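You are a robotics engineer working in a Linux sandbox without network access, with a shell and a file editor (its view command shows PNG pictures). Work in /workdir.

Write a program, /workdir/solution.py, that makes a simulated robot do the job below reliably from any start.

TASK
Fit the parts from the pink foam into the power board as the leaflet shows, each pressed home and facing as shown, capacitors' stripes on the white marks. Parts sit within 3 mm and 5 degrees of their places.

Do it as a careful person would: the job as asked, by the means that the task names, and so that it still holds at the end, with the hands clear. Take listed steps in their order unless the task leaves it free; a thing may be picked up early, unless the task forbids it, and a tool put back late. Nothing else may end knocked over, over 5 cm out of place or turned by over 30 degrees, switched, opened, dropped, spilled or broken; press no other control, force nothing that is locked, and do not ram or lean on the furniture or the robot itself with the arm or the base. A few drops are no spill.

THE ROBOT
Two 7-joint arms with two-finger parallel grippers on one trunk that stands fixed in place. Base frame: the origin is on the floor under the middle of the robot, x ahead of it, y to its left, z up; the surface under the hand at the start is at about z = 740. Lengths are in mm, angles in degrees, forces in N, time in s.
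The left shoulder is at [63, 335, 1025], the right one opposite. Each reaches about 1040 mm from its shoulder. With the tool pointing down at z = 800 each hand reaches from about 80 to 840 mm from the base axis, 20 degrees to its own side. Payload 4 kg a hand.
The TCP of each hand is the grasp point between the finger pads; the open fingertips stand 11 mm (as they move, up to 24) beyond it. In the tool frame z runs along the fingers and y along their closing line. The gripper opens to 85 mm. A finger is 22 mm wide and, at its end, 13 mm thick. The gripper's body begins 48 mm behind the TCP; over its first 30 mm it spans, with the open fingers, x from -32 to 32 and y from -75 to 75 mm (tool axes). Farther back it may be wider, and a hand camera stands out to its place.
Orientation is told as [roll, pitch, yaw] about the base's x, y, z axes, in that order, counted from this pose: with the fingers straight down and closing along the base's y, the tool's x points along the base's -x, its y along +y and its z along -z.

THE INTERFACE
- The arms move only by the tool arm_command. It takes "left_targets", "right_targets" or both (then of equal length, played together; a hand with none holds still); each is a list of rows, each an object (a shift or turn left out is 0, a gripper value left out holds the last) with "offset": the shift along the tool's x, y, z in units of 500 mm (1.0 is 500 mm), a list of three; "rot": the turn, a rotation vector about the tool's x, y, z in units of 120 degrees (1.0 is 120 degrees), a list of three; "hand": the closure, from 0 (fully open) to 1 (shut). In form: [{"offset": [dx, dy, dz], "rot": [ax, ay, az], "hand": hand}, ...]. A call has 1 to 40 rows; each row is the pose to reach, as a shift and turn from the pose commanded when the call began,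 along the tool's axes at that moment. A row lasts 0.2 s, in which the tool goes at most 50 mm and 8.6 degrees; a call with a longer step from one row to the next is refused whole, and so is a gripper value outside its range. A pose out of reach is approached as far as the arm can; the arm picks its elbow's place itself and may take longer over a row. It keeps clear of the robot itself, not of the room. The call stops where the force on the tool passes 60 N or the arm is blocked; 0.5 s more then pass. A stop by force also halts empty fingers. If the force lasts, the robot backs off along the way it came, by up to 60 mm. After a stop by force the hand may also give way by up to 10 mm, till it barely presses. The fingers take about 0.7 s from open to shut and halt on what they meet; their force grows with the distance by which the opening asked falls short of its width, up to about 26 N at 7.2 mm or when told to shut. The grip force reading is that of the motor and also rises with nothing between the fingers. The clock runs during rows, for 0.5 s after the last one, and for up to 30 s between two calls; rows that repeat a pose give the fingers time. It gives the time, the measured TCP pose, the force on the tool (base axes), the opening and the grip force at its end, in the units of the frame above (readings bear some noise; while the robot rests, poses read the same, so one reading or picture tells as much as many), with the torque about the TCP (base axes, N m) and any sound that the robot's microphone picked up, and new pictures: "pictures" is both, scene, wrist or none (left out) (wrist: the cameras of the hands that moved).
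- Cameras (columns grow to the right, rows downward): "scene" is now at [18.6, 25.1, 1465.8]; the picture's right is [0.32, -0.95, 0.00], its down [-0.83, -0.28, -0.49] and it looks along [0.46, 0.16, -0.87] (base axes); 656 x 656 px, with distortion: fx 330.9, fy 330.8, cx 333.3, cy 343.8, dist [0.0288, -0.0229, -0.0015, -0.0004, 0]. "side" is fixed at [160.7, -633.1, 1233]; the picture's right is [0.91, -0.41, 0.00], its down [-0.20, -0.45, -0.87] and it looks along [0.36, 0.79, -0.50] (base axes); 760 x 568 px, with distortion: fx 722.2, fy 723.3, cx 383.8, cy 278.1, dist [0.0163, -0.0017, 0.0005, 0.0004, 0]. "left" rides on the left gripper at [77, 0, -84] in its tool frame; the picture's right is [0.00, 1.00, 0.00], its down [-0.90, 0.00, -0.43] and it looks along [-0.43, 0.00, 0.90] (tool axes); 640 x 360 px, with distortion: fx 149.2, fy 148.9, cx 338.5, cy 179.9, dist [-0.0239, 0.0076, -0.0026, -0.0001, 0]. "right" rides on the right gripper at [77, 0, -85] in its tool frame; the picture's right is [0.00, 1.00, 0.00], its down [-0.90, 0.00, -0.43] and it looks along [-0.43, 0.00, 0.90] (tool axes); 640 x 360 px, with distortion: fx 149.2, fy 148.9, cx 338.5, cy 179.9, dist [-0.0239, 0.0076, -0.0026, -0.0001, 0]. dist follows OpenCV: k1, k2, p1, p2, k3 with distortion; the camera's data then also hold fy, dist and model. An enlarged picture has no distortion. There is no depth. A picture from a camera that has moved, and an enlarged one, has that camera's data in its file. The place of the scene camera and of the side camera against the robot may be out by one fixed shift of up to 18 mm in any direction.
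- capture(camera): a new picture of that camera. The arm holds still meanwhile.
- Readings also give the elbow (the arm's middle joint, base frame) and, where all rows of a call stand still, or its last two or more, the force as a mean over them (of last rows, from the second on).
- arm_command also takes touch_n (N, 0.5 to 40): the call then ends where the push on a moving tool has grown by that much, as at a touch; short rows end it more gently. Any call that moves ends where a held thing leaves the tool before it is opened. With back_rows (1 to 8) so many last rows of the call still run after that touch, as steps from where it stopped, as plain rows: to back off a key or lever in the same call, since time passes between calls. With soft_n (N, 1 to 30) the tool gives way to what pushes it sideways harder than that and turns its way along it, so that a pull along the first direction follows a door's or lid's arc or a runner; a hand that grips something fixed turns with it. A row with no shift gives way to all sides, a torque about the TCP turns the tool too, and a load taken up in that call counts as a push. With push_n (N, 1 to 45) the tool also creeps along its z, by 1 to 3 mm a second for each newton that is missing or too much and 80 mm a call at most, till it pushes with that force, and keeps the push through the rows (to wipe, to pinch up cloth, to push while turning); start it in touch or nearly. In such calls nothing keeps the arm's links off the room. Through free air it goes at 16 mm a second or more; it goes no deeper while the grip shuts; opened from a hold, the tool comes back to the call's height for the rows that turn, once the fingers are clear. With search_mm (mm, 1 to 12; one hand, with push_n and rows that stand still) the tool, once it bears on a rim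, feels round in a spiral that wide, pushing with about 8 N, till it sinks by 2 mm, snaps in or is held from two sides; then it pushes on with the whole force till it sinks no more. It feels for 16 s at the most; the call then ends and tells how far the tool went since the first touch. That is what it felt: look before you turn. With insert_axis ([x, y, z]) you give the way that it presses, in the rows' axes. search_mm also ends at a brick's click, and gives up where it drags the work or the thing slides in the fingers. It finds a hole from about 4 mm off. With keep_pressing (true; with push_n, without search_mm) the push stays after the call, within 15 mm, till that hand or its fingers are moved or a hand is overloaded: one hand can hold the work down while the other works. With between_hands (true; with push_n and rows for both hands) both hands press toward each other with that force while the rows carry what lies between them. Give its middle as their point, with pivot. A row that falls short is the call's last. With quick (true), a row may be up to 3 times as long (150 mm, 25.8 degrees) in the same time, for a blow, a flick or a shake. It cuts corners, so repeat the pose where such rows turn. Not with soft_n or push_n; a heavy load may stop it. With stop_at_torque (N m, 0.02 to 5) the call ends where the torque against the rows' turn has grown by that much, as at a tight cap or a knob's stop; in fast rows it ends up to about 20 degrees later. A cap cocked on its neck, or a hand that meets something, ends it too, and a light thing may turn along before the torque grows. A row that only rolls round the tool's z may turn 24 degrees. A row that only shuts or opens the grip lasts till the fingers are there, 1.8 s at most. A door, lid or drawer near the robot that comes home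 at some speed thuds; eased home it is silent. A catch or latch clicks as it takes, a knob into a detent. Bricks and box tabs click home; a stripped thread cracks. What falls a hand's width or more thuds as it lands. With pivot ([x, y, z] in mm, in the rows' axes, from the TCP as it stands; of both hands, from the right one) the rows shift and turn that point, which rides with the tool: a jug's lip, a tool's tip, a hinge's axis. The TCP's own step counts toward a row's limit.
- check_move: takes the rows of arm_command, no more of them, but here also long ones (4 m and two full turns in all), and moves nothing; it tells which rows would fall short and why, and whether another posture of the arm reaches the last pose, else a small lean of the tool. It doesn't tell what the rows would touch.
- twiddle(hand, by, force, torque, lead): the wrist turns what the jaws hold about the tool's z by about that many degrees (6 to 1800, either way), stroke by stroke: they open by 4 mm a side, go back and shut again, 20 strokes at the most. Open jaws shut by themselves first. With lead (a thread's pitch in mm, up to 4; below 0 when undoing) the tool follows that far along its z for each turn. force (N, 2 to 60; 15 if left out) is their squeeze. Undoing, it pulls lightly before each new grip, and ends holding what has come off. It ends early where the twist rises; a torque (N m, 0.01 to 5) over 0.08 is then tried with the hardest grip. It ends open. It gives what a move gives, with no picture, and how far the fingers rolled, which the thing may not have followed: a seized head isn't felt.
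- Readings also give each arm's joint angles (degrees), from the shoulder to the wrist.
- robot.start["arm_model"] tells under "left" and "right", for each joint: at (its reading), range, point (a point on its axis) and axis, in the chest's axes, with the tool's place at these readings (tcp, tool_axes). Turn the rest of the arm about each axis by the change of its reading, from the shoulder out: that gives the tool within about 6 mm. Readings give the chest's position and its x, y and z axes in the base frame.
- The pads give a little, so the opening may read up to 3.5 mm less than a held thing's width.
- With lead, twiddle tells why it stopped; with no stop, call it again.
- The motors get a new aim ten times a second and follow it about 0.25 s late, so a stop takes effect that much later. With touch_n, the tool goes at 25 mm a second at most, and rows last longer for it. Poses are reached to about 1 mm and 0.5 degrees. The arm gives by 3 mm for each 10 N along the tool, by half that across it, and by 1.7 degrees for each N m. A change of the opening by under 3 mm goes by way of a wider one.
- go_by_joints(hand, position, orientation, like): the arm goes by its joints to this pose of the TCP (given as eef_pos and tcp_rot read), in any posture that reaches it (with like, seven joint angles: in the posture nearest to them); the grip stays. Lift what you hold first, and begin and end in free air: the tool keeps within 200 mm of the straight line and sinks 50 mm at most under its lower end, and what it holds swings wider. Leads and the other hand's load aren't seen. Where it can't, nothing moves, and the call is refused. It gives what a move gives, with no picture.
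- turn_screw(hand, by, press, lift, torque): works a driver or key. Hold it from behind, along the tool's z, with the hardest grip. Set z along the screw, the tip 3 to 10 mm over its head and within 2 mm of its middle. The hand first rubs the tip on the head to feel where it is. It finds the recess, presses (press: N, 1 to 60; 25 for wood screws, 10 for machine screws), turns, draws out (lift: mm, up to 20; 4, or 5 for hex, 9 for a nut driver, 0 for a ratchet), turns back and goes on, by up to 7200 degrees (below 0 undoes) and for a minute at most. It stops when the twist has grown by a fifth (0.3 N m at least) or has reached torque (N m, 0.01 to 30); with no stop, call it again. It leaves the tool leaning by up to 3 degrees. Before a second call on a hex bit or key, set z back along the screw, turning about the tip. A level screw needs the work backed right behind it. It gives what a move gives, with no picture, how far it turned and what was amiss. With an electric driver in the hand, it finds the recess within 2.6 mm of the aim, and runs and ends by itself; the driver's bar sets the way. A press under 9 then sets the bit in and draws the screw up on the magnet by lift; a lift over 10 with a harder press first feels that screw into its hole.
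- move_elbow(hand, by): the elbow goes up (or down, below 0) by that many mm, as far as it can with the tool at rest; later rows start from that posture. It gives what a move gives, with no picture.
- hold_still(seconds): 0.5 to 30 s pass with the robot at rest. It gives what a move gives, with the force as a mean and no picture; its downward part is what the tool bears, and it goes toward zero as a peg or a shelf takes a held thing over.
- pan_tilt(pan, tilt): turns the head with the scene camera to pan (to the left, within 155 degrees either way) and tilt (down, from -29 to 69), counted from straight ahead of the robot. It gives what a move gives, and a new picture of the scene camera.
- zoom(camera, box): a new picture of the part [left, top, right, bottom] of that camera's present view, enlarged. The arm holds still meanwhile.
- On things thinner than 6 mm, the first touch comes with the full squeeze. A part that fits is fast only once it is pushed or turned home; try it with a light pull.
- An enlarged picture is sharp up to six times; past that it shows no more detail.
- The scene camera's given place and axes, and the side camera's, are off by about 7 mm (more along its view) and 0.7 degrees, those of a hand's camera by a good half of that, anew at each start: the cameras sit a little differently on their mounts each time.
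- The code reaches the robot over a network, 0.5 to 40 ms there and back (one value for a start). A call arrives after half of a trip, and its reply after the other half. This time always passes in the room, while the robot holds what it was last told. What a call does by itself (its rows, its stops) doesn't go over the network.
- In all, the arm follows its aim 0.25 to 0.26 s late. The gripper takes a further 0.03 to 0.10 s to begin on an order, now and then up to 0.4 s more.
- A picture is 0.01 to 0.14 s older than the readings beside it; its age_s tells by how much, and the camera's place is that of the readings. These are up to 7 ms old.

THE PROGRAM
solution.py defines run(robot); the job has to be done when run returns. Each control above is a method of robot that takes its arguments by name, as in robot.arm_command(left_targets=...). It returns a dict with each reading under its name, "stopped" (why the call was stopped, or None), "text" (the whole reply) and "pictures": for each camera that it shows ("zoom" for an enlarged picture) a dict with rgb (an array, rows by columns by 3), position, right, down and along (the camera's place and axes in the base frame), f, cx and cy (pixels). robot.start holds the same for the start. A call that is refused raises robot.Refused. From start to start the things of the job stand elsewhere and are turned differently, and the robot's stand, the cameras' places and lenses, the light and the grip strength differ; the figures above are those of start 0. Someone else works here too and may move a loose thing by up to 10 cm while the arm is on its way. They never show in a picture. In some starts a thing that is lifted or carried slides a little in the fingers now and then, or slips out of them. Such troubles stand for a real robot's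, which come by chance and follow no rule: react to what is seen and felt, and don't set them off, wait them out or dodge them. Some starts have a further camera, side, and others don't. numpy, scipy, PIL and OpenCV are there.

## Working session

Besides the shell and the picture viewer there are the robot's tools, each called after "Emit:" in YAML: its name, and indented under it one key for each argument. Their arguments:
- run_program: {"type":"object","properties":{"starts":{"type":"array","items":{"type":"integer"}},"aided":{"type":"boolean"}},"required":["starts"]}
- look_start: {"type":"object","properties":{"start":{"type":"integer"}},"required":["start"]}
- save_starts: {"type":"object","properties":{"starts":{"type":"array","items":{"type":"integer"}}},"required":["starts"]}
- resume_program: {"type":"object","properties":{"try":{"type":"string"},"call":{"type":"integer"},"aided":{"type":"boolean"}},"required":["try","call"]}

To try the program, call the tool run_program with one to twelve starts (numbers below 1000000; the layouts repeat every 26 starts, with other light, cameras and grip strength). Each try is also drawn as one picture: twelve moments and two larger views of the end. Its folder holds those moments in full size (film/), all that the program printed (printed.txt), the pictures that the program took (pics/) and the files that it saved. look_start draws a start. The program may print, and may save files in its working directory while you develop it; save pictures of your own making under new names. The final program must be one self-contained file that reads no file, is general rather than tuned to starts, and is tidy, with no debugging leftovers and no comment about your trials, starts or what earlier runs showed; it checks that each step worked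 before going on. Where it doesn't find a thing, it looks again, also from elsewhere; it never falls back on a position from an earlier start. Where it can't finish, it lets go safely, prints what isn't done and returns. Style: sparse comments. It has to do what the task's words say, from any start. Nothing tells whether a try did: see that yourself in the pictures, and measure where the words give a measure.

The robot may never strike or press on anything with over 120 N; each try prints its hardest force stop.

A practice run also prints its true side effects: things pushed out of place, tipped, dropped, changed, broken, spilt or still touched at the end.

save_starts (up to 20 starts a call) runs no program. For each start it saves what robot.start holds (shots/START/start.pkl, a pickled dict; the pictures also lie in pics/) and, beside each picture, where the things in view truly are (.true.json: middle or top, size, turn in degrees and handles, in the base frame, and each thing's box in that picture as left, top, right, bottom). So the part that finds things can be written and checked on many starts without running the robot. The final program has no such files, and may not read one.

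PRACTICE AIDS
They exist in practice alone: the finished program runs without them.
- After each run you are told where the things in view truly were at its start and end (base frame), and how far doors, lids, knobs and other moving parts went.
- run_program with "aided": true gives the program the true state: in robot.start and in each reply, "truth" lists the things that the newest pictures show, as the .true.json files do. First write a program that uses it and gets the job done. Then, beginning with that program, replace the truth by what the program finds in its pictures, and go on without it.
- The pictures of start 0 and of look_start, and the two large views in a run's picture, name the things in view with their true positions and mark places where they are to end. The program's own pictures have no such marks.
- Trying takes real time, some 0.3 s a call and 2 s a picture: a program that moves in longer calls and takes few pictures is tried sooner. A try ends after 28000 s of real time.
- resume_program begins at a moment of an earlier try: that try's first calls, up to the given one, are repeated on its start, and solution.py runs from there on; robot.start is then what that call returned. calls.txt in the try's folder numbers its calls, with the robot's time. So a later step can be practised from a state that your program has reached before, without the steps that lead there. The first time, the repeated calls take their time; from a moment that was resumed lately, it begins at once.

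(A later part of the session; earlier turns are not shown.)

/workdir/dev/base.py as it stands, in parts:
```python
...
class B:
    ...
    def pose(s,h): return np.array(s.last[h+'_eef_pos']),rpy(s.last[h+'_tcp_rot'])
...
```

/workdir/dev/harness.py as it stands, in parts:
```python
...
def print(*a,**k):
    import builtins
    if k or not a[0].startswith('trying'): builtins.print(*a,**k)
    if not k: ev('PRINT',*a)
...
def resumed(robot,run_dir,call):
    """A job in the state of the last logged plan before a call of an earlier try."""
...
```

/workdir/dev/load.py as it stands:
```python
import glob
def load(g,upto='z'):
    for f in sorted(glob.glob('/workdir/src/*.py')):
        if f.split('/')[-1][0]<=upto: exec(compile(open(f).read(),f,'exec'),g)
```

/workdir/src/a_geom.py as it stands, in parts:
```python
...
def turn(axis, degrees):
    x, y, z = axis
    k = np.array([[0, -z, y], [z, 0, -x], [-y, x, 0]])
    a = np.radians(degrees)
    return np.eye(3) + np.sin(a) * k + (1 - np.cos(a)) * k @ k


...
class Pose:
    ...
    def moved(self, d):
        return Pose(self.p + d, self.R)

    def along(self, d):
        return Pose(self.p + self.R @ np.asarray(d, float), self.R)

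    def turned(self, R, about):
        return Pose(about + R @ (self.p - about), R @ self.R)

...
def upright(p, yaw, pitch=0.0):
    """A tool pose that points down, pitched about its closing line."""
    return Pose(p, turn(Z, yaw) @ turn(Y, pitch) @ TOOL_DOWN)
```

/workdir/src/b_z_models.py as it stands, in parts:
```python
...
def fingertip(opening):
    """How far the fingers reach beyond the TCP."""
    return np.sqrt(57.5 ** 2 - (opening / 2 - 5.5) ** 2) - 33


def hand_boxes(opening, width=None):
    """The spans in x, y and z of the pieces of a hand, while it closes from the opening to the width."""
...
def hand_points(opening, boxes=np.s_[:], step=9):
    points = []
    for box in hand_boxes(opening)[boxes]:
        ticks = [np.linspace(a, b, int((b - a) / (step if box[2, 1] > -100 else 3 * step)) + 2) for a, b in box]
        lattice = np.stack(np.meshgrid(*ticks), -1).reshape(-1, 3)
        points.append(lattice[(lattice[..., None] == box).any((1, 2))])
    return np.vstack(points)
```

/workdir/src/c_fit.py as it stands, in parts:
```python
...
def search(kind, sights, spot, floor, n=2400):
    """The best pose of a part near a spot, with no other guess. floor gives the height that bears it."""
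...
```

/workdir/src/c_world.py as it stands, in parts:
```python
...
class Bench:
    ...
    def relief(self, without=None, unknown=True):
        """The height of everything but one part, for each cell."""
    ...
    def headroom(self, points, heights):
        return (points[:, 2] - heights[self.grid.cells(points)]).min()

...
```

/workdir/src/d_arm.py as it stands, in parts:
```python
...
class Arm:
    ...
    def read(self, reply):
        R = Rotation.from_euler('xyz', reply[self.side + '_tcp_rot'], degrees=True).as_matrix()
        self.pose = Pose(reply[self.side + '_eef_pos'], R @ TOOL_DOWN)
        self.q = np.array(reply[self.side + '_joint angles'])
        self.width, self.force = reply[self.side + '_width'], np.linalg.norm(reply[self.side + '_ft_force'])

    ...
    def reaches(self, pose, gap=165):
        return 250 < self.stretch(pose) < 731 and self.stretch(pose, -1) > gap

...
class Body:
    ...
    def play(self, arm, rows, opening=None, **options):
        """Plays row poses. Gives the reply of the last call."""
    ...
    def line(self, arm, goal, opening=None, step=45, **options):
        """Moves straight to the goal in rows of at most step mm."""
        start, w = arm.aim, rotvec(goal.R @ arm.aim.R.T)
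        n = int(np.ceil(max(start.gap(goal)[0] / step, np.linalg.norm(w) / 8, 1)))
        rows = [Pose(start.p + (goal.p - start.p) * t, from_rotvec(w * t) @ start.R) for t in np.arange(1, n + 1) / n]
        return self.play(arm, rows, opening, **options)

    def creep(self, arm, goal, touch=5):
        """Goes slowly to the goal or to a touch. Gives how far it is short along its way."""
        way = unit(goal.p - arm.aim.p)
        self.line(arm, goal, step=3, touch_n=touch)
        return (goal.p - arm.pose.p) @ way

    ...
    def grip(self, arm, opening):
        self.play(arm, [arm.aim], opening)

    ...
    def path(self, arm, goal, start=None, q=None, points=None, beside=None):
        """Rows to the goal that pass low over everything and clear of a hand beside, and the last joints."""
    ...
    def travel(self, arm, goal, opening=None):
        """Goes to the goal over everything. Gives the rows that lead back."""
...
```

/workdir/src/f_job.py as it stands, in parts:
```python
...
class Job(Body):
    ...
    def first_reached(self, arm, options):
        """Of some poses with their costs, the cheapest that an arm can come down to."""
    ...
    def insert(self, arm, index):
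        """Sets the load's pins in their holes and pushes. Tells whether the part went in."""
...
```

Emit:
resume_program:
  try: "017_start24"
  call: 86
  aided: true

```text
start 24: the program ran to its end; ended at 156 s after 24 calls; force stops 0; side effects: pb choke0 is still touched; picture: runs/019_start24/film.png
truly, at the start (base frame, mm): bare power board middle [407.0, 124.0, 755.0], turned -88.0 degrees; mains connector middle [574.0, -208.0, 745.0], turned 90.0 degrees; output connector middle [273.0, -155.0, 745.0], turned 136.0 degrees; mains capacitor middle [263.0, -319.0, 745.0], turned -75.0 degrees; mains capacitor middle [339.0, -409.0, 745.0], turned 110.0 degrees; film capacitor middle [313.0, -353.0, 749.0], turned -102.0 degrees; relay middle [559.0, -374.0, 747.0], turned 14.0 degrees; rectifier middle [443.0, -195.0, 760.0], turned -90.0 degrees; electrolytic capacitor middle [568.0, -64.0, 747.0], turned 33.0 degrees; electrolytic capacitor middle [558.0, -311.0, 747.0], turned 58.0 degrees; electrolytic capacitor middle [598.0, 90.0, 748.0], turned -42.0 degrees; electrolytic capacitor middle [550.0, 13.0, 748.0], turned 138.0 degrees; electrolytic capacitor middle [352.0, -64.0, 748.0], turned -38.0 degrees; line choke middle [355.0, -259.0, 762.0], turned 83.0 degrees; line choke middle [453.0, -65.0, 749.0], turned 171.0 degrees; standby transformer middle [598.0, -254.0, 751.0], turned -5.0 degrees
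truly, at the end (base frame, mm): bare power board middle [407.0, 124.0, 755.0], turned -88.0 degrees; mains connector middle [574.0, -208.0, 745.0], turned 90.0 degrees; output connector middle [273.0, -155.0, 745.0], turned 136.0 degrees; mains capacitor middle [263.0, -319.0, 745.0], turned -75.0 degrees; mains capacitor middle [339.0, -409.0, 745.0], turned 110.0 degrees; film capacitor middle [309.0, -352.0, 744.0], turned -94.0 degrees; relay middle [559.0, -374.0, 747.0], turned 14.0 degrees; rectifier middle [452.0, -196.0, 767.0], turned -90.0 degrees; electrolytic capacitor middle [568.0, -64.0, 747.0], turned 33.0 degrees; electrolytic capacitor middle [558.0, -311.0, 747.0], turned 58.0 degrees; electrolytic capacitor middle [598.0, 90.0, 748.0], turned -42.0 degrees; electrolytic capacitor middle [550.0, 13.0, 748.0], turned 138.0 degrees; electrolytic capacitor middle [352.0, -64.0, 748.0], turned -38.0 degrees; line choke middle [363.0, -259.0, 778.0], turned 83.0 degrees; line choke middle [453.0, -65.0, 749.0], turned 171.0 degrees; standby transformer middle [598.0, -254.0, 751.0], turned -5.0 degrees
rest [ 354.7 -258.4  788.8] F [-0.8 -0.3  2.5] w 26.1 rect [ 443. -195.  760.] line [ 355. -259.  762.]
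up [ 355.1 -257.8  790.2] F [-0.3 -0.  -0.3] w 26.1 rect [ 444. -195.  760.] line [ 356. -258.  763.]
up [ 355.  -258.   791.9] F [-0.1  0.1 -0.7] w 26.1 rect [ 446. -195.  760.] line [ 358. -259.  763.]
up [ 354.7 -258.6  794.1] F [-0.1  0.3 -0.7] w 26.1 rect [ 449. -196.  760.] line [ 362. -259.  763.]
down [ 355.2 -258.7  794. ] F [-0.6  2.9  7.5] w 26.1 rect [ 449. -196.  760.] line [ 362. -260.  762.]
up [ 353.9 -258.3  794.4] F [-0.1 -0.   0.4] w 26.1 rect [ 449. -196.  760.] line [ 361. -259.  762.]
up [ 354.8 -259.   801.1] F [-0.1 -0.1 -1.2] w 26.1 rect [ 451. -197.  763.] line [ 364. -260.  768.]
up [ 354.7 -257.5  812. ] F [ 0.4 -0.  -1. ] w 26.1 rect [ 452. -196.  767.] line [ 363. -259.  778.]
```

```bash
cd /workdir && python3 - <<'E'
import cv2,glob,numpy as np
ims=[cv2.resize(cv2.imread(f),(480,270)) for f in sorted(glob.glob('runs/019_start24/v*.jpg'))]
ims+=[ims[0]*0]*(9-len(ims))
cv2.imwrite('pics/tmp.png',np.vstack([np.hstack(ims[k:k+3]) for k in(0,3,6)]))
E
```

```text
(no output)
```

View /workdir/pics/tmp.png

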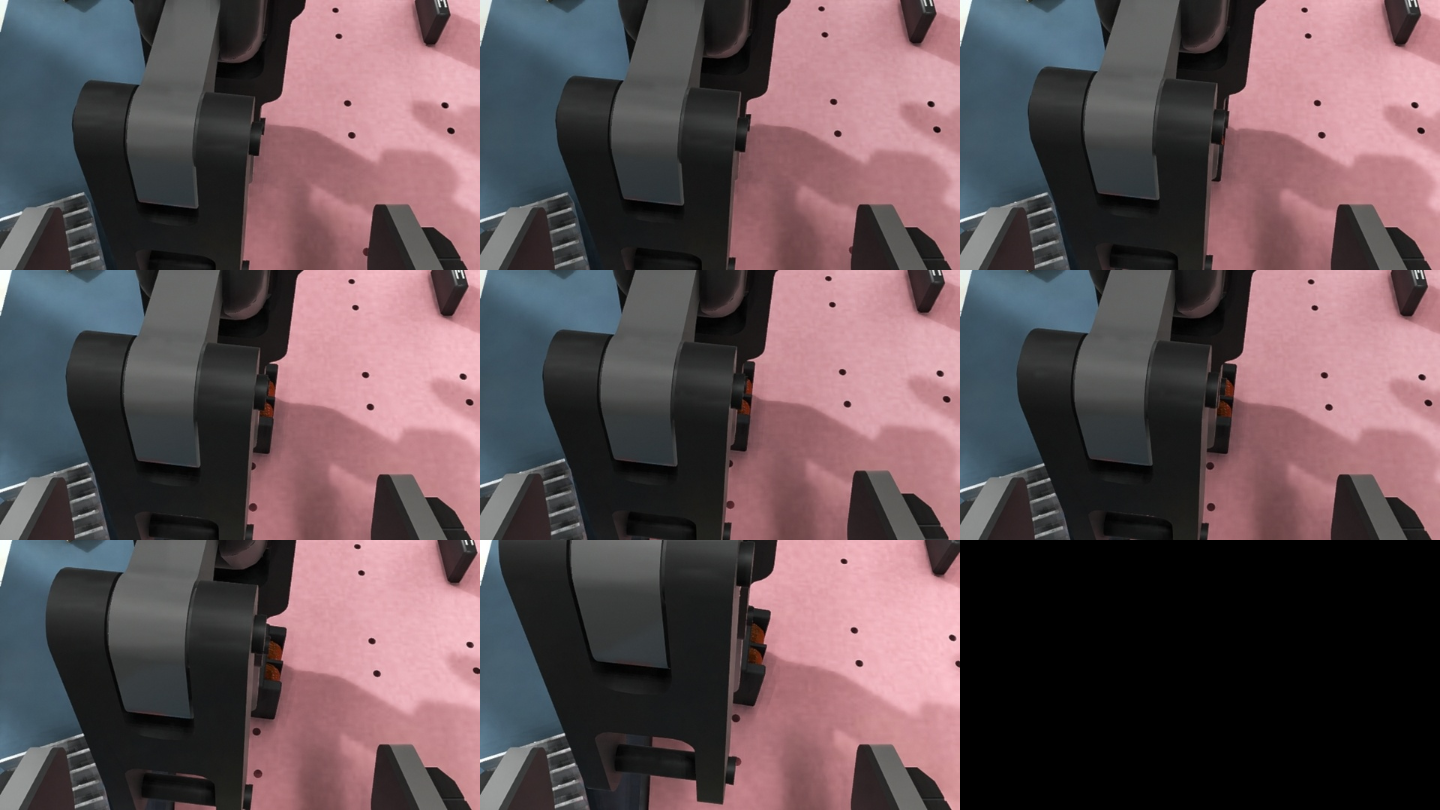

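```bash
cd /workdir && cat > dev/x1.py <<'E'
from harness import *
import harness
def helper(job,part,L,R,force=6):
    b=job.bench; job.grip(R,0); b.loose.remove(part); pts=hand_points(0); opts=[]; relief=b.relief()
    for a,r in itertools.product(range(0,360,15),range(30,120,5)):
        place=part.middle*[1,1,0]+b.foam.p*Z+r*turn(Z,a)@X
        if (np.abs(b.foam.inv()(place)[:2])>b.foam_size/2-14).any(): continue
        for tilt,yaw,side in itertools.product((30,45),(0,90,-90),(0,45,-45)):
            Rm=turn(Z,a+side)@turn(Y,tilt)@upright(place,yaw).R; goal=Pose(place,Rm).along(-fingertip(0)*Z)
            if not R.reaches(goal): continue
            goal=goal.moved((b.foam.p[2]-goal(pts)[:,2].min())*Z)
            B=hand_boxes(L.width); gap=min(np.maximum(B[...,0]-s,s-B[...,1]).max(-1).min() for rise in(-15,0,45) for s in [L.aim.inv()(goal(pts)+rise*Z)[:,None]])
            if gap>8 and b.headroom(goal(pts),relief)>-.5: opts.append((r,goal))
        if len(opts)>400: break
    goal=job.first_reached(R,opts); print(len(opts),goal.p,goal.R[:,2],b.foam.inv()(goal((0,0,24))),b.foam.inv()(part.middle),flush=True)
    job.travel(R,goal.moved(45*Z)); job.line(R,goal.moved(6*Z)); job.creep(R,goal.moved(-6*Z),5)
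    job.line(R,R.aim.moved(-force*Z),step=3,touch_n=40)
def probe(job,L,R,part,tag):
    r=job.play(L,[L.aim]*3,touch_n=40); job.robot.capture(camera='scene')
    T=[(t['name'][:4],np.array(t.get('centre',t.get('middle')))) for t in job.robot.truth]
    T=[t for t in T if t[0]=='rect' or np.linalg.norm((t[1]-part.middle)[:2])<12]
    print(tag,L.pose.p,'F',np.array(r[L.side+'_mean force']),'R %.0f'%r[R.side+'_ft_force'][2],'w',L.width,*[x for t in T for x in t],flush=True)
E
cat > solution.py <<'E'
import sys; sys.path.insert(0,'/workdir/dev')
from x1 import *
def run(robot):
    job,part=harness.resumed(robot,'017_start21',83); L,R=job.arms
    helper(job,part,L,R,9); probe(job,L,R,part,'pressed')
    for k in range(9):
        job.line(L,L.aim.moved(2*Z),touch_n=40); probe(job,L,R,part,'up')
E
```

```text
(no output)
```

Emit:
resume_program:
  try: "017_start21"
  call: 83
  aided: true

```text
start 21: the program ran to its end; ended at 181 s after 34 calls; force stops 0; side effects: pb tray is still touched; pb choke0 is still touched; picture: runs/020_start21/film.png
truly, at the start (base frame, mm): bare power board middle [440.0, 300.0, 755.0], turned -96.0 degrees; mains connector middle [522.0, -294.0, 745.0], turned 132.0 degrees; output connector middle [237.0, -167.0, 745.0], turned 14.0 degrees; mains capacitor middle [536.0, -30.0, 745.0], turned 149.0 degrees; mains capacitor middle [516.0, -112.0, 745.0], turned 20.0 degrees; film capacitor middle [291.0, 70.0, 744.0], turned 38.0 degrees; relay middle [219.0, -114.0, 747.0], turned 33.0 degrees; rectifier middle [393.0, -95.0, 760.0], turned -90.0 degrees; electrolytic capacitor middle [258.0, -228.0, 746.0], turned -89.0 degrees; electrolytic capacitor middle [231.0, -30.0, 746.0], turned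 63.0 degrees; electrolytic capacitor middle [454.0, -265.0, 752.0], turned -6.0 degrees; electrolytic capacitor middle [385.0, -317.0, 748.0], turned 103.0 degrees; electrolytic capacitor middle [282.0, -310.0, 748.0], turned -44.0 degrees; line choke middle [308.0, -257.0, 762.0], turned 118.0 degrees; line choke middle [454.0, 44.0, 749.0], turned 25.0 degrees; standby transformer middle [248.0, 71.0, 751.0], turned -171.0 degrees
truly, at the end (base frame, mm): bare power board middle [440.0, 300.0, 755.0], turned -96.0 degrees; mains connector middle [522.0, -294.0, 745.0], turned 132.0 degrees; output connector middle [237.0, -167.0, 745.0], turned 14.0 degrees; mains capacitor middle [536.0, -30.0, 745.0], turned 149.0 degrees; mains capacitor middle [516.0, -112.0, 745.0], turned 20.0 degrees; film capacitor middle [291.0, 70.0, 744.0], turned 38.0 degrees; relay middle [219.0, -114.0, 747.0], turned 33.0 degrees; rectifier middle [393.0, -95.0, 760.0], turned -90.0 degrees; electrolytic capacitor middle [258.0, -228.0, 746.0], turned -89.0 degrees; electrolytic capacitor middle [231.0, -30.0, 746.0], turned 63.0 degrees; electrolytic capacitor middle [454.0, -265.0, 752.0], turned -6.0 degrees; electrolytic capacitor middle [385.0, -317.0, 748.0], turned 103.0 degrees; electrolytic capacitor middle [282.0, -310.0, 748.0], turned -44.0 degrees; line choke middle [308.0, -256.0, 766.0], turned 118.0 degrees; line choke middle [454.0, 44.0, 749.0], turned 25.0 degrees; standby transformer middle [248.0, 71.0, 751.0], turned -171.0 degrees
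412 [ 363.8 -175.9  777.5] [-0.5 -0.1 -0.9] [-60.   19.8   4. ] [-137.9   64.9   12.9]
pressed [ 307.3 -258.2  787.9] F [ 0.4 -0.2 -0.2] R 22 w 26.4 rect [393. -95. 760.] line [ 307. -257.  762.]
up [ 307.2 -258.1  788. ] F [ 0.7 -0.7 -4.5] R 21 w 26.4 rect [393. -95. 760.] line [ 307. -257.  762.]
up [ 307.3 -258.1  788.2] F [ 0.6 -0.5 -8.1] R 22 w 26.4 rect [393. -95. 760.] line [ 307. -257.  763.]
up [ 307.3 -257.9  788.5] F [  0.8  -0.9 -11.7] R 21 w 26.4 rect [393. -95. 760.] line [ 307. -257.  763.]
up [ 306.8 -257.4  788.9] F [  1.3  -0.8 -14.5] R 21 w 26.4 rect [393. -95. 760.] line [ 307. -256.  763.]
up [ 307.  -258.1  794.1] F [  1.9   0.5 -13.4] R 23 w 26.4 rect [393. -95. 760.] line [ 307. -257.  763.]
up [ 307.1 -258.1  797.9] F [ 1.3  0.3 -9. ] R 22 w 26.4 rect [393. -95. 760.] line [ 308. -257.  764.]
up [ 306.9 -257.8  799.4] F [ 1.1 -0.1 -8.6] R 23 w 26.4 rect [393. -95. 760.] line [ 308. -256.  764.]
up [ 306.9 -257.5  800.1] F [  1.2  -0.2 -10.3] R 22 w 26.4 rect [393. -95. 760.] line [ 308. -256.  765.]
up [ 306.4 -257.1  801.4] F [  0.9  -0.6 -13.2] R 23 w 26.4 rect [393. -95. 760.] line [ 308. -256.  766.]
```

```bash
cd /workdir && cat >> dev/x1.py <<'E'
def pull(job,L,R,force,n,wiggle=None,rows=10):
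    z0=L.pose.p[2]; t0=job.robot.clock; out=[]
    for k in range(n):
        a=L.aim
        pre=[a.turned(turn(a.R@wiggle[0],s*wiggle[1]),a(L.tip)) for s in(1,-1,1,-1,0)] if wiggle else []
        r=job.play(L,pre+[a]*(rows-len(pre)),touch_n=40); F=-r[L.side+'_mean force'][2]
        out.append('%.0fs %.1fmm %.1fN'%(job.robot.clock-t0,L.pose.p[2]-z0,F))
        if L.pose.p[2]-z0>9: break
        job.play(L,[a.moved(np.clip((force-F)*0.4,-1,2.5)*Z)],touch_n=40)
    print(force,wiggle,' | '.join(out),'R %.0f'%r[R.side+'_ft_force'][2],flush=True)
E
cat > solution.py <<'E'
import sys; sys.path.insert(0,'/workdir/dev')
from x1 import *
def run(robot):
    job,part=harness.resumed(robot,'017_start21',83); L,R=job.arms; L.tip=np.array([0,0,38.])
    helper(job,part,L,R,9); probe(job,L,R,part,'pressed')
    pull(job,L,R,5,5); probe(job,L,R,part,'')
    pull(job,L,R,9,6); probe(job,L,R,part,'')
    pull(job,L,R,6,4,(Z,3)); probe(job,L,R,part,'')
    pull(job,L,R,6,4,(X,3)); probe(job,L,R,part,'')
E
```

```text
(no output)
```

Emit:
resume_program:
  try: "017_start21"
  call: 83
  aided: true

```text
start 21: the program crashed; ended at 227 s after 50 calls; force stops 0; side effects: pb tray is still touched; pb choke0 is still touched; picture: runs/021_start21/film.png
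truly, at the start (base frame, mm): bare power board middle [440.0, 300.0, 755.0], turned -96.0 degrees; mains connector middle [522.0, -294.0, 745.0], turned 132.0 degrees; output connector middle [237.0, -167.0, 745.0], turned 14.0 degrees; mains capacitor middle [536.0, -30.0, 745.0], turned 149.0 degrees; mains capacitor middle [516.0, -112.0, 745.0], turned 20.0 degrees; film capacitor middle [291.0, 70.0, 744.0], turned 38.0 degrees; relay middle [219.0, -114.0, 747.0], turned 33.0 degrees; rectifier middle [393.0, -95.0, 760.0], turned -90.0 degrees; electrolytic capacitor middle [258.0, -228.0, 746.0], turned -89.0 degrees; electrolytic capacitor middle [231.0, -30.0, 746.0], turned 63.0 degrees; electrolytic capacitor middle [454.0, -265.0, 752.0], turned -6.0 degrees; electrolytic capacitor middle [385.0, -317.0, 748.0], turned 103.0 degrees; electrolytic capacitor middle [282.0, -310.0, 748.0], turned -44.0 degrees; line choke middle [308.0, -257.0, 762.0], turned 118.0 degrees; line choke middle [454.0, 44.0, 749.0], turned 25.0 degrees; standby transformer middle [248.0, 71.0, 751.0], turned -171.0 degrees
truly, at the end (base frame, mm): bare power board middle [440.0, 300.0, 755.0], turned -96.0 degrees; mains connector middle [522.0, -294.0, 745.0], turned 132.0 degrees; output connector middle [237.0, -167.0, 745.0], turned 14.0 degrees; mains capacitor middle [536.0, -30.0, 745.0], turned 149.0 degrees; mains capacitor middle [516.0, -112.0, 745.0], turned 20.0 degrees; film capacitor middle [291.0, 70.0, 744.0], turned 38.0 degrees; relay middle [219.0, -114.0, 747.0], turned 33.0 degrees; rectifier middle [393.0, -95.0, 760.0], turned -90.0 degrees; electrolytic capacitor middle [258.0, -228.0, 746.0], turned -89.0 degrees; electrolytic capacitor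 middle [231.0, -30.0, 746.0], turned 63.0 degrees; electrolytic capacitor middle [454.0, -265.0, 752.0], turned -7.0 degrees; electrolytic capacitor middle [385.0, -317.0, 748.0], turned 103.0 degrees; electrolytic capacitor middle [282.0, -310.0, 748.0], turned -44.0 degrees; line choke middle [307.0, -257.0, 772.0], turned 118.0 degrees; line choke middle [454.0, 44.0, 749.0], turned 25.0 degrees; standby transformer middle [248.0, 71.0, 751.0], turned -171.0 degrees
412 [ 363.8 -175.9  777.5] [-0.5 -0.1 -0.9] [-60.   19.8   4. ] [-137.9   64.9   12.9]
pressed [ 307.2 -258.1  787.9] F [0.7 0.3 0. ] R 21 w 26.2 rect [393. -95. 760.] line [ 307. -257.  762.]
5 None 3s 0.0mm -0.1N | 6s 0.2mm 5.0N | 9s 0.4mm 4.8N | 12s 0.5mm 4.6N | 16s 0.7mm 4.0N R 21
 [ 307.2 -257.9  788.6] F [ 0.4 -0.1 -5.7] R 22 w 26.2 rect [393. -95. 760.] line [ 307. -257.  763.]
9 None 3s 0.1mm 5.4N | 6s 0.4mm 8.4N | 9s 0.9mm 8.6N | 12s 1.2mm 8.4N | 16s 1.4mm 8.5N | 19s 1.8mm 8.9N R 21
 [ 307.1 -257.7  790.6] F [ 0.4  0.  -8.6] R 23 w 26.2 rect [393. -95. 760.] line [ 307. -257.  765.]
6 (array([0., 0., 1.]), 3) 2s 0.1mm 6.8N | 6s 0.3mm 6.3N | 9s 0.6mm 3.5N | 12s 1.2mm 6.1N R 22
 [ 306.9 -257.4  792.1] F [ 0.5  1.2 -5.3] R 22 w 26.2 rect [393. -95. 760.] line [ 307. -256.  766.]
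Traceback (most recent call last):
  File "solution.py", line 9, in run
    pull(job,L,R,6,4,(X,3)); probe(job,L,R,part,'')
    ~~~~^^^^^^^^^^^^^^^^^^^
  File "/workdir/dev/x1.py", line 28, in pull
    r=job.play(L,pre+[a]*(rows-len(pre)),touch_n=40); F=-r[L.side+'_mean force'][2]
                                                         ~^^^^^^^^^^^^^^^^^^^^^^
KeyError: 'left_mean force'
```

```bash
cd /workdir && cat > dev/f <<'E'
#!/bin/bash
# f run start from to [width]
echo "-- $2"; /workdir/dev/lg $1_start$2 $3 $4 300 | sed 's/ q\[[-0-9 ]*\]//; s/stopped in row/STOP/; s/the force on the tool changed.*/touch/; /PRINT/d' | cut -c1-${5:-150}
E
chmod +x dev/f; dev/f 017 6 910 921; dev/f 017 6 975 982;  dev/f 017 7 985 990; dev/f 017 8 1005 1028 210
```

```text
-- 6
>> fit inspect T1 score 0.39 margin 0.16 mid [239.3 -100.1 761.7] z [-0.1 0. 10. ] d [-0.3 0. -0.1] [0.9 1.6 -0.1] cpu 3.2
>> plan T1 fit left cost 0.0 tilt 1 w 44.0/54 at [239. -100.1 785.9]
#911 t=1290.0 L21 [238.1 -100.4 831.6] [-0.4 0.1 110.1] F[0.2 -0.4 0.0] w54.6 
#912 t=1291.3 L4 [238.6 -100.3 831.5] [-0.5 0.1 87.4] F[0.4 0.0 0.8] w54.6 
>> fit pick T1 score 0.39 d [-0.3 -0.3 0.4] [-1.5 -0.5 -0.4]
#914 t=1292.2 L1 [238.4 -101.0 805.9] [-0.5 0.1 87.5] F[-0.6 0.8 -0.6] w54.6 
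#915 t=1293.0 L1 [238.2 -100.2 804.8] [-0.5 0.1 87.5] F[-0.1 -0.6 -0.4] w54.5 
#916 t=1294.9 L7 [238.5 -100.4 786.8] [-0.6 0.1 87.5] F[-0.1 0.3 0.2] w54.5 {'touch_n': 5}
>> creep pick short 0.9 err [-0.5 -0.3 0.9]
#917 t=1295.7 L1 [239.4 -100.4 785.9] [-0.5 0.1 87.5] F[0.7 -1.0 -0.2] w54.5 
#918 t=1297.3 L1 [239.1 -100.4 785.9] [-0.6 0.1 87.5] F[-0.04 0.18 -0.1] w44.2 
#919 t=1298.2 L2 [239.5 -99.6 798.1] [-0.5 0.1 87.5] F[0.3 -0.3 -1.7] w44.2 
#920 t=1299.0 L1 [239.1 -99.3 820.7] [-0.6 0.2 87.5] F[0.2 -0.3 -0.5] w42.8 
>> held left w 42.8 at [-0.4 -0. 40.3] z [0. 0. -10.]
#921 t=1300.5 L23 [239.3 -99.4 820.9] [-0.6 0.2 87.5] F[-0.2 -0.1 0.7] w0.0 STOP 1 (left hand): the held thing left the tool; the commanded pose is no
>> TROUBLE in present Lost a part slipped out of the fingers
-- 6
#975 t=1368.4 L1 [242.9 -103.6 804.9] [-0.2 -0.2 174.9] F[-0.6 0.3 -0.1] w54.4 
#976 t=1369.1 L1 [241.7 -104.5 805.2] [-0.2 -0.2 174.9] F[0.1 -0.4 -1.1] w54.4 
#977 t=1369.9 L1 [242.9 -104.7 805.4] [-0.2 -0.2 174.9] F[-0.8 -1.2 -0.3] w54.4 
#978 t=1371.8 L7 [243.7 -104.7 785.9] [-0.3 -0.3 174.9] F[-0.8 -0.3 -0.6] w54.4 {'touch_n': 5}
>> creep pick short -0.0 err [1.5 -0.9 0. ]
#979 t=1372.6 L1 [242.5 -103.8 786.1] [-0.2 -0.2 174.9] F[0.9 0.5 0.1] w54.4 
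#980 t=1374.0 L1 [242.5 -103.8 786.2] [-0.2 -0.2 174.9] F[0.25 -0.11 0.22] w48.1 
#981 t=1375.0 L1 [242.5 -103.8 786.2] [-0.2 -0.2 174.9] F[-0.01 0.1 -0.07] w53.2 
>> TROUBLE in pick Trouble the fingers did not close on the main transformer as planned
#982 t=1375.9 L1 [242.5 -103.8 786.2] [-0.2 -0.2 174.9] F[-0.26 -0.29 -0.07] w59.8 
-- 7
#985 t=1409.6 L1 [542.5 -131.1 803.3] [-0.8 0.2 -165.9] F[0.5 -0.6 0.0] w53.8 
#986 t=1410.4 L1 [542.3 -131.1 804.3] [-0.8 0.3 -165.9] F[0.2 1.0 -0.6] w53.8 
#987 t=1412.3 L7 [542.1 -130.5 785.2] [-0.8 0.2 -165.9] F[-0.8 -0.2 0.1] w53.8 {'touch_n': 5}
>> creep pick short -0.6 err [0.2 0.1 -0.6]
#988 t=1413.8 L1 [542.2 -130.4 785.5] [-0.8 0.3 -165.5] F[-0.03 0.03 0.14] w47.9 
#989 t=1414.7 L1 [542.2 -130.4 785.5] [-0.8 0.3 -165.5] F[-0.12 0.07 0.47] w54.4 
>> TROUBLE in pick Trouble the fingers did not close on the main transformer as planned
#990 t=1415.7 L1 [542.2 -130.4 785.5] [-0.8 0.3 -165.5] F[0.23 0.13 -0.3] w59.9 
-- 8
#1005 t=1443.1 R11 [364.3 -138.2 833.4] [-45.0 -14.8 179.8] F[0.46 0.24 -1.26] w43.8 
#1006 t=1447.3 L17 [371.7 -60.3 862.4] [-20.5 -43.0 -75.6] F[0.9 0.6 0.2] w59.2 
>> fit measure T1 score 0.29 margin 0.09 mid [361.4 -121.7 817.4] z [1.9 -7.1 6.8] d [-0.4 0.6 1.2] [-0.8 0. 1. ] cpu 1.3
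#1009 t=1449.5 R1 [369.7 -156.5 849.0] [-44.9 -14.8 179.8] F[-0.4 0.2 -1.7] w43.8 
#1010 t=1453.7 L17 [399.0 630.8 967.4] [0.2 0.2 -17.2] F[1.0 -0.1 0.0] w59.2 
#1011 move t=1454.8 L0 [399.0 630.5 967.3] [0.2 0.1 -17.3] F[-0.2 -0.7 1.2] w59.2 left hand out of reach approached as far as the arm can: row 1
#1012 t=1458.3 R13 [398.3 196.1 860.8] [-0.1 0.8 -106.8] F[-0.7 0.3 -0.8] w43.8 
>> dots 4 8 3
>> holes True [0.9 -0. 0. ]
#1014 t=1459.5 R2 [410.8 233.8 855.8] [-0.2 0.8 -106.9] F[-0.6 -0.7 -0.4] w43.8 
#1015 t=1460.5 R1 [413.0 234.0 828.9] [0.0 1.0 -106.9] F[0.2 -0.6 -1.0] w43.8 
#1016 t=1462.0 R4 [411.4 237.0 823.4] [0.0 1.0 -106.9] F[0.4 -0.4 -0.2] w43.8 {'touch_n': 5} STOP 4 (right hand): touch
>> creep insert short 5.3 err [-0.6 1.3 5.4]
#1017 t=1463.6 R5 [412.0 236.8 869.0] [0.0 1.1 -106.9] F[-0.1 0.2 -1.5] w43.8 
>> insert False right part at [-0.3 1.2 59.5] the left tool went since the first touch: [0.8 -0.3 -4.9] heard: snap STOP 3 (left hand): it sank and bears again or is held from two sides; the commanded po
#1018 t=1467.0 R13 [364.4 -136.3 834.7] [-45.0 -15.1 -179.9] F[-0.1 -0.4 -1.1] w43.8 
#1019 t=1471.1 L17 [373.5 -61.3 862.2] [-20.8 -42.9 -75.4] F[-0.1 0.1 1.1] w59.2 
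>> fit measure T1 score 0.29 margin 0.06 mid [361.6 -115.3 814. ] z [1.7 -7. 6.9] d [0.4 1.6 -6.4] [2. -0.3 -0.3] cpu 0.9
#1022 t=1473.0 R1 [369.1 -154.4 851.5] [-45.0 -15.1 -179.8] F[0.4 0.1 -1.5] w43.8 
#1023 t=1477.1 L17 [398.5 629.1 971.7] [0.2 -0.1 -17.3] F[-0.1 -0.1 -0.2] w59.2 
#1024 move t=1478.5 L0 [398.5 628.9 971.9] [0.2 0.0 -17.4] F[0.2 0.4 0.0] w59.2 left hand out of reach approached as far as the arm can: row 1
#1025 t=1482.0 R13 [397.4 196.0 864.3] [-0.5 -1.1 -106.4] F[-0.5 0.4 -0.8] w43.8 
>> dots 4 8 3
>> holes True [0. -0. 0.]
#1027 t=1483.2 R2 [410.9 237.2 860.7] [-0.5 -1.1 -106.4] F[-0.5 -0.2 -0.5] w43.8 
#1028 t=1484.4 R1 [412.7 233.7 831.9] [-0.4 -1.2 -106.4] F[-0.6 0.2 0.5] w22.2 STOP 1 (right hand): the held thing left the tool; the commanded pose is now the measured one
>> TROUBLE in insert Lost a part slipped out of the fingers
```

```bash
cd /workdir && python3 - <<'E'
import re,glob,pickle,collections,numpy as np
W=collections.defaultdict(list); G=collections.defaultdict(list)
for d in sorted(glob.glob('runs/01[67]_start*')):
    kind=None; L=open(d+'/log.txt').read().split('\n'); lastw=None; plan=None
    for i,l in enumerate(L):
        m=re.match(r'>> plan (\w+) (\w+) (\w+) cost \S+ tilt (\d+) w ([\d.]+)',l)
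        if m: kind=m[1]; plan=float(m[5]); role=m[2]
        m=re.match(r'>> +held (\w+) w ([\d.]+) at \[(.*?)\] z \[(.*?)\]',l)
        if m and kind in('T1','T2','HS','LF','C1'): W[kind].append('%s/%s%s'%(plan,m[2],'' ) if plan else 't'+m[2]); plan=None
        if 'did not close' in l and 'TROUBLE' in l:
            w=[re.search(r' w([\d.]+)',x)[1] for x in L[i-2:i] if ' w' in x]
            W[kind].append('!%s/%s(%s)'%(plan or 't',w[0],d[5:].replace('_start','.')))
        m=re.search(r'F\[(\S+), (\S+), (\S+\d)\] w([\d.]+)',l)
        if m and kind and float(m[4])>4 and i+1<len(L) and ('zoom' in L[i+1]) and len(m[3].split('.')[1])>1: G[kind].append(float(m[3]))
for k,v in W.items(): print(k,*v)
for k,v in G.items(): print(k,len(v),np.round(np.percentile(v,[25,50,75]),2))
E
python3 - <<'E'
import cv2,glob,numpy as np
fs=[sorted(glob.glob(f'/workdir/runs/017_start{s}/stock*'))[k] for s,k in((8,1),(24,5),(15,3),(5,0))]
ims=[cv2.resize(cv2.imread(f),None,fx=.85,fy=.85) for f in fs]; print(fs)
cv2.imwrite('/workdir/pics/tmp.png',np.vstack([np.hstack(ims[:2]),np.hstack(ims[2:])]))
E
```

```text
AC !18.8/13.0(016.1)
LF 26.0/26.0 18.0/18.1 26.0/26.3 t17.9 26.0/25.9 26.0/26.1 t18.2 26.0/26.0 t18.1 26.0/26.5 18.0/18.2 26.0/25.9 26.0/25.9 t18.1 26.0/25.3 26.0/26.3 18.0/18.1 18.0/18.2 26.0/26.1 t17.7 26.0/26.1 t18.2 26.0/26.3 26.0/26.1 t18.1 26.0/25.8 t18.2 26.0/25.8 t18.4 26.0/26.1 t18.0 26.0/25.9 t18.1 26.0/25.8 t18.0 26.0/26.3 t17.9 26.0/26.0 t17.9 26.0/26.0 t17.8 26.0/26.0 t18.4 26.0/26.1
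C1 29.7/30.1 29.6/29.9 45.9/45.7 29.5/29.6 t29.6 29.5/29.6 t29.7 29.6/30.0 t29.8 29.3/29.4 t29.7 29.6/29.8 29.7/29.3 t29.4
C2 !16.0/0.1(016.2) !16.0/0.0(016.2) !16.1/0.1(016.24)
T2 20.0/21.9 20.0/22.0 23.0/23.1 !t/22.2(017.16) 23.0/23.2 t21.8 23.0/22.9 t22.0 23.0/22.9 !t/22.4(017.3) 23.0/22.9 t21.8 22.0/22.0 t23.3 23.0/22.8 t21.8 22.0/22.1 t23.3 23.0/22.6 t22.0 23.0/23.0
T1 44.0/43.9 44.0/43.9 44.0/43.9 44.0/43.9 44.0/44.0 44.0/44.0 44.0/42.8 !43.7/48.1(017.6) 44.0/44.0 !43.7/47.9(017.7) 44.0/43.9 44.0/43.8 44.0/43.9 44.0/43.9
HS 39.7/40.4 t10.4 15.3/15.5 t40.1 !38.8/33.9(017.21) !38.8/34.7(017.21) 38.8/40.0 39.7/39.8 t10.6 39.7/40.3 t10.2 39.7/39.9 t10.4 !39.7/0.0(017.4) 39.7/40.5 !t/16.0(017.4) 39.7/40.1 t10.4 39.7/39.9 t10.4 39.7/40.3 t10.8 39.7/39.8 t10.2 39.7/40.0 t10.4 39.7/40.0 t10.3 39.7/40.0 39.7/40.1 t10.2 39.7/39.8 t10.5
C2 12 [-0.08  0.06  0.22]
AC 1 [0.18 0.18 0.18]
C3 6 [-0.03  0.06  0.16]
T2 10 [-0.18 -0.08  0.08]
DC 1 [0.11 0.11 0.11]
T1 8 [-0.11 -0.02  0.08]
HS 13 [-0.06 -0.04  0.17]
LF 1 [0.17 0.17 0.17]
C1 4 [-0.16 -0.08  0.04]
['/workdir/runs/017_start8/stock_1069.jpg', '/workdir/runs/017_start24/stock_0452.jpg', '/workdir/runs/017_start15/stock_0356.jpg', '/workdir/runs/017_start5/stock_0063.jpg']
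```

View /workdir/pics/tmp.png

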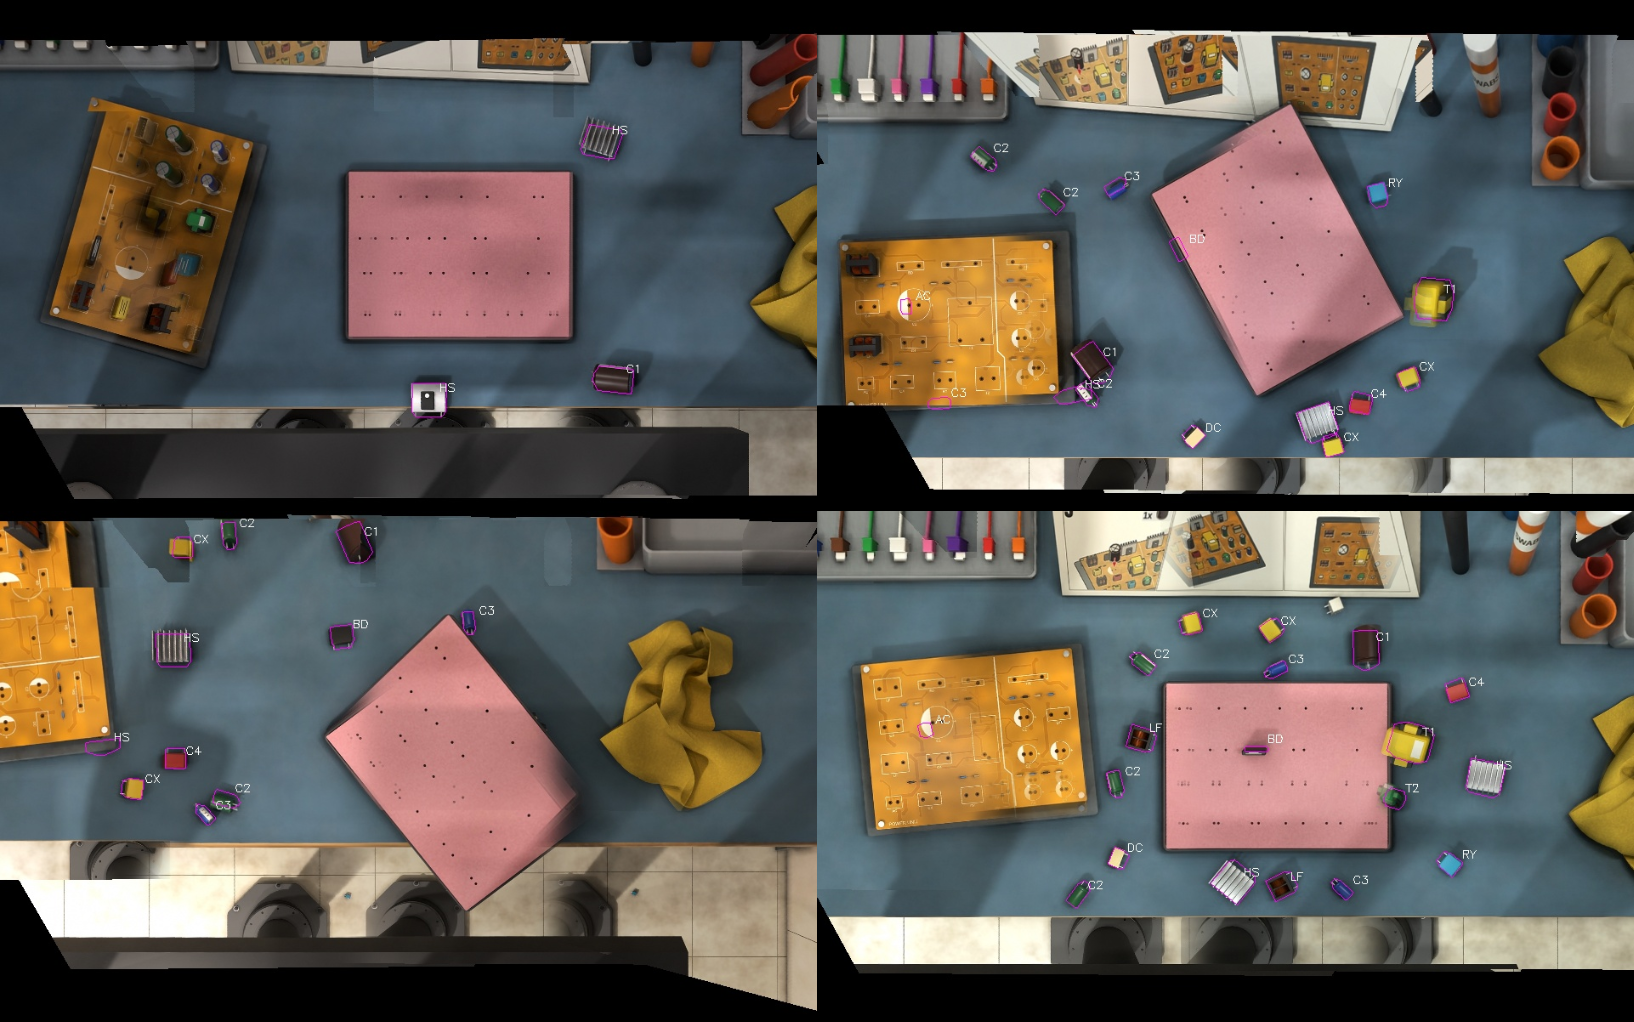

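```bash
cd /workdir && head -c 700 runs/017_start5/events.txt; echo; grep "fit inspect" runs/017_start5/events.txt | head -4; grep "TROUBLE" runs/017_start*/events.txt | grep -v "15/\|24/\|13/" | grep -c .; dev/f 017 16 285 294; dev/f 017 16 684 693; dev/f 017 8 746 754; dev/f 017 13 280 287; dev/f 017 9 466 477 220
```

```text
#63 stock 19 foam [ 424.  -169.   753.7] [264. 194.] board [455.4 185.6 770. ] -84.4 table 740.3 T10.35[ 452 -328  765] RY0.49[ 309 -374  748] LF0.40[ 283 -173  749] C10.35[ 564 -274  756] LF0.40[457  -7 749] BD0.42[ 444 -145  764] HS0.34[ 287 -117  748] C40.42[ 511 -382  745] DC0.45[317  20 746] C20.39[406  21 748] CX0.41[592 -70 746] C20.37[272  65 749] C30.39[ 279 -247  747] CX0.35[ 584 -162  747] T20.32[ 387 -308  764] C20.30[545 -13 748] C30.32[ 539 -170  747] HS0.20[ 413 -414  752] AC0.06[467 244 772] cpu 41
#69  fit inspect AC score 0.23 margin 0.01 mid [470.1 247.  765.3] z [9.8 1.6 1. ] d [-0.2  0.1  1.1] [ -1.8 -90.1   1.8] cpu 1.2
#69  fit inspect AC score 0.26 margin 0.02 mid [47
#69  fit inspect AC score 0.23 margin 0.01 mid [470.1 247.  765.3] z [9.8 1.6 1. ] d [-0.2  0.1  1.1] [ -1.8 -90.1   1.8] cpu 1.2
#69  fit inspect AC score 0.26 margin 0.02 mid [470.2 246.8 765.6] z [9.7 1.8 1.6] d [0.3 0.6 7. ] [ -3.1 -91.6  -1.4] cpu 1.2
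#87  fit inspect AC score 0.23 margin 0.02 mid [470.5 245.2 766.8] z [-9.7  0.1  2.4] d [-0.7  0.6 -2.7] [ 2.3 -5.9 -2.6] cpu 1.2
#87  fit inspect AC score 0.14 margin 0.01 mid [472.7 247.4 764.2] z [ 8.6 -1.7 -4.8] d [5.9 1.1 0.5] [-7.2 -2.2 -6.6] cpu 1.5
29
-- 16
#285 t=367.1 R1 [429.5 1.4 780.1] [-0.9 -1.3 40.1] F[0.4 0.4 -0.4] w32.3 
#286 t=367.9 R1 [429.3 3.0 780.7] [-0.9 -1.3 40.1] F[-0.6 0.5 -0.5] w32.3 
#287 t=368.6 R1 [430.6 2.2 781.9] [-0.9 -1.3 40.1] F[-0.2 -0.2 1.3] w32.3 
#288 t=369.9 R4 [430.4 1.1 772.8] [-0.9 -1.3 40.1] F[-0.7 0.4 0.1] w32.3 {'touch_n': 5}
>> creep pick short 0.4 err [0.3 -1.4 0.5]
#289 t=370.6 R1 [429.6 2.9 772.0] [-0.9 -1.3 40.1] F[0.6 0.2 0.7] w32.3 
#290 t=371.4 R1 [429.7 2.7 772.0] [-0.9 -1.3 40.1] F[-0.1 -0.9 -0.2] w32.3 
#291 t=372.3 R1 [430.0 3.2 772.9] [-0.7 -1.5 40.2] F[0.03 0.19 0.13] w22.1 
#292 t=373.2 R2 [431.4 2.3 784.8] [-0.7 -1.5 40.2] F[-0.4 0.0 0.4] w22.1 
#293 t=373.9 R1 [431.5 1.4 806.8] [-0.7 -1.4 40.2] F[-0.3 -0.2 0.1] w22.1 
>> held right w 22.1 at [-2.2 0. 25.9] z [-10. 0. -0.]
#294 t=378.1 R13 [558.7 -146.0 826.3] [20.7 -42.9 75.5] F[-0.04 -0.5 0.42] w0.0 STOP 13 (right hand): the held thing left the tool; the commanded pose
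>> TROUBLE in hand_over Lost a part slipped out of the fingers
-- 16
#684 t=926.4 R17 [559.0 -140.4 820.5] [21.1 -43.0 75.3] F[0.02 -0.19 -0.14] w12.8 
#685 t=932.1 L20 [568.6 -66.7 861.4] [45.0 -15.0 180.0] F[0.2 -0.3 0.5] w59.5 
>> fit measure C3 score 0.30 margin 0.04 mid [556.8 -118.9 815.9] z [2. 7.1 6.8] d [-0.7 -0.2 0.2] [-0.5 0.5 -4.1] cpu 1.4
#688 t=934.4 L1 [560.8 -91.2 840.2] [45.0 -15.5 180.0] F[-0.7 -0.6 0.3] w22.8 
#689 t=935.2 L1 [564.5 -90.1 844.0] [45.0 -15.4 180.0] F[0.2 -0.2 -0.1] w22.8 
#690 t=935.9 L1 [565.5 -90.4 843.9] [45.0 -15.4 180.0] F[0.8 0.6 -0.1] w22.8 
#691 t=936.6 L1 [564.5 -90.4 842.9] [45.0 -15.4 180.0] F[0.9 -0.2 -0.7] w22.8 
#692 t=938.1 L5 [563.1 -99.3 836.0] [45.0 -15.4 180.0] F[0.7 0.0 -0.1] w22.8 {'touch_n': 5}
>> creep hand_over short 2.2 err [1.4 0.8 2.1]
>> TROUBLE in hand_over Trouble the taking hand met something beside the blue capacitor
#693 t=939.1 L1 [563.0 -99.3 835.9] [45.3 -15.4 179.8] F[-0.29 -0.02 -0.06] w28.7 
-- 8
#746 t=1071.5 L19 [372.9 -67.5 862.3] [-44.7 15.0 0.1] F[0.2 0.7 -0.6] w61.0 
>> fit measure C2 score 0.26 margin 0.05 mid [359.3 -118.4 816.4] z [2. 7. 6.9] d [0.5 0.5 0.8] [1. 1. -3.6] cpu 1.9
#749 t=1074.4 L1 [366.0 -91.6 842.7] [-43.9 15.3 0.3] F[0.3 -0.1 -0.9] w25.4 
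#750 t=1075.2 L1 [367.6 -89.0 846.6] [-43.9 15.2 0.3] F[-0.7 0.8 -0.2] w25.4 
#751 t=1075.9 L1 [366.4 -89.2 845.2] [-43.9 15.2 0.3] F[-0.8 -0.3 -0.4] w25.4 
#752 t=1076.6 L1 [367.9 -89.3 845.7] [-43.9 15.2 0.3] F[0.5 0.0 0.1] w25.4 
#753 t=1078.2 L5 [365.2 -99.0 839.0] [-43.9 15.2 0.3] F[0.5 1.3 -0.2] w25.4 {'touch_n': 5}
>> creep hand_over short 2.4 err [0.7 -0. 3.3]
>> TROUBLE in hand_over Trouble the taking hand met something beside the green capacitor
#754 t=1079.2 L1 [365.2 -99.0 839.1] [-43.9 15.2 0.3] F[0.25 0.25 0.08] w31.6 
-- 13
>> fit pick CX score 0.51 d [-0.3 -0.3 0.2] [-0.8 -0.5 -0.7]
#281 t=369.7 L1 [317.9 -218.3 780.7] [-0.2 0.2 -100.6] F[-0.1 0.2 -1.0] w32.1 
#282 t=371.4 L6 [318.1 -216.4 765.7] [-0.2 0.2 -100.6] F[0.4 -0.3 0.3] w32.1 {'touch_n': 5}
>> creep pick short 0.4 err [-0.3 1.8 0.4]
#283 t=372.2 L1 [318.4 -217.9 764.6] [-0.2 0.2 -100.6] F[0.1 -0.7 -0.7] w32.1 
#284 t=372.9 L1 [318.3 -217.7 765.5] [-0.2 0.2 -100.6] F[-0.7 -0.5 -0.3] w32.1 
#285 t=373.8 L1 [318.2 -217.7 765.5] [-0.2 0.2 -100.6] F[0.13 0.08 0.23] w22.0 
#286 t=374.7 L2 [318.1 -217.0 778.2] [-0.1 0.2 -100.6] F[-0.2 0.1 0.4] w21.3 
#287 t=375.4 L1 [317.4 -218.6 800.7] [-0.1 0.2 -100.6] F[0.7 -0.2 -0.7] w0.4 
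>> TROUBLE in pick Lost a part slipped out of the fingers
-- 9
#466 t=775.0 R1 [787.9 15.6 792.3] [0.1 46.8 -99.8] F[-0.1 1.1 0.9] w39.9 
#467 t=777.5 R9 [790.9 35.1 774.3] [0.0 46.8 -99.8] F[0.0 0.4 -0.7] w39.9 {'touch_n': 5}
>> creep pick short 0.6 err [-0. -0.2 0.7]
#468 t=778.3 R1 [791.2 35.2 773.5] [0.1 46.8 -99.8] F[0.1 -0.6 -0.5] w39.9 
#469 t=779.4 R1 [791.3 35.2 773.5] [0.1 46.8 -99.3] F[0.09 -0.08 0.03] w29.8 
#470 t=780.4 R2 [791.5 35.3 785.1] [0.1 46.8 -99.3] F[0.1 0.0 -0.7] w29.8 
#471 t=781.3 R1 [791.4 36.0 808.4] [0.1 46.9 -99.3] F[-0.5 -0.2 0.3] w29.8 
>> held right w 29.8 at [-14.2 0.1 11.6] z [7. -0. 7.1]
#472 t=785.5 R12 [506.0 -86.9 831.9] [-0.1 45.2 -69.8] F[-0.44 -0.3 -0.26] w29.8 
#473 t=786.3 R1 [505.5 -78.4 818.7] [1.1 46.8 -68.5] F[-4.5 6.6 45.2] w30.1 
>> TROUBLE in put_down Trouble the right arm was held up: None
#474 t=787.2 L1 [401.1 631.3 970.9] [-0.2 0.2 161.5] F[0.05 -0.11 0.2] w66.1 
#475 t=788.5 R2 [510.2 -94.7 818.1] [-0.5 43.8 -69.7] F[0.7 -1.8 18.8] w30.1 
>> TROUBLE in put_down Trouble the right arm was held up: None
#476 t=789.5 L1 [401.8 631.4 970.2] [-0.1 -0.1 161.5] F[-0.02 0.03 0.08] w72.6 
#477 t=791.9 R1 [518.6 -124.2 840.7] [-1.0 43.3 -70.0] F[-1.2 0.6 -1.0] w29.6 {'touch_n': 25}
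```

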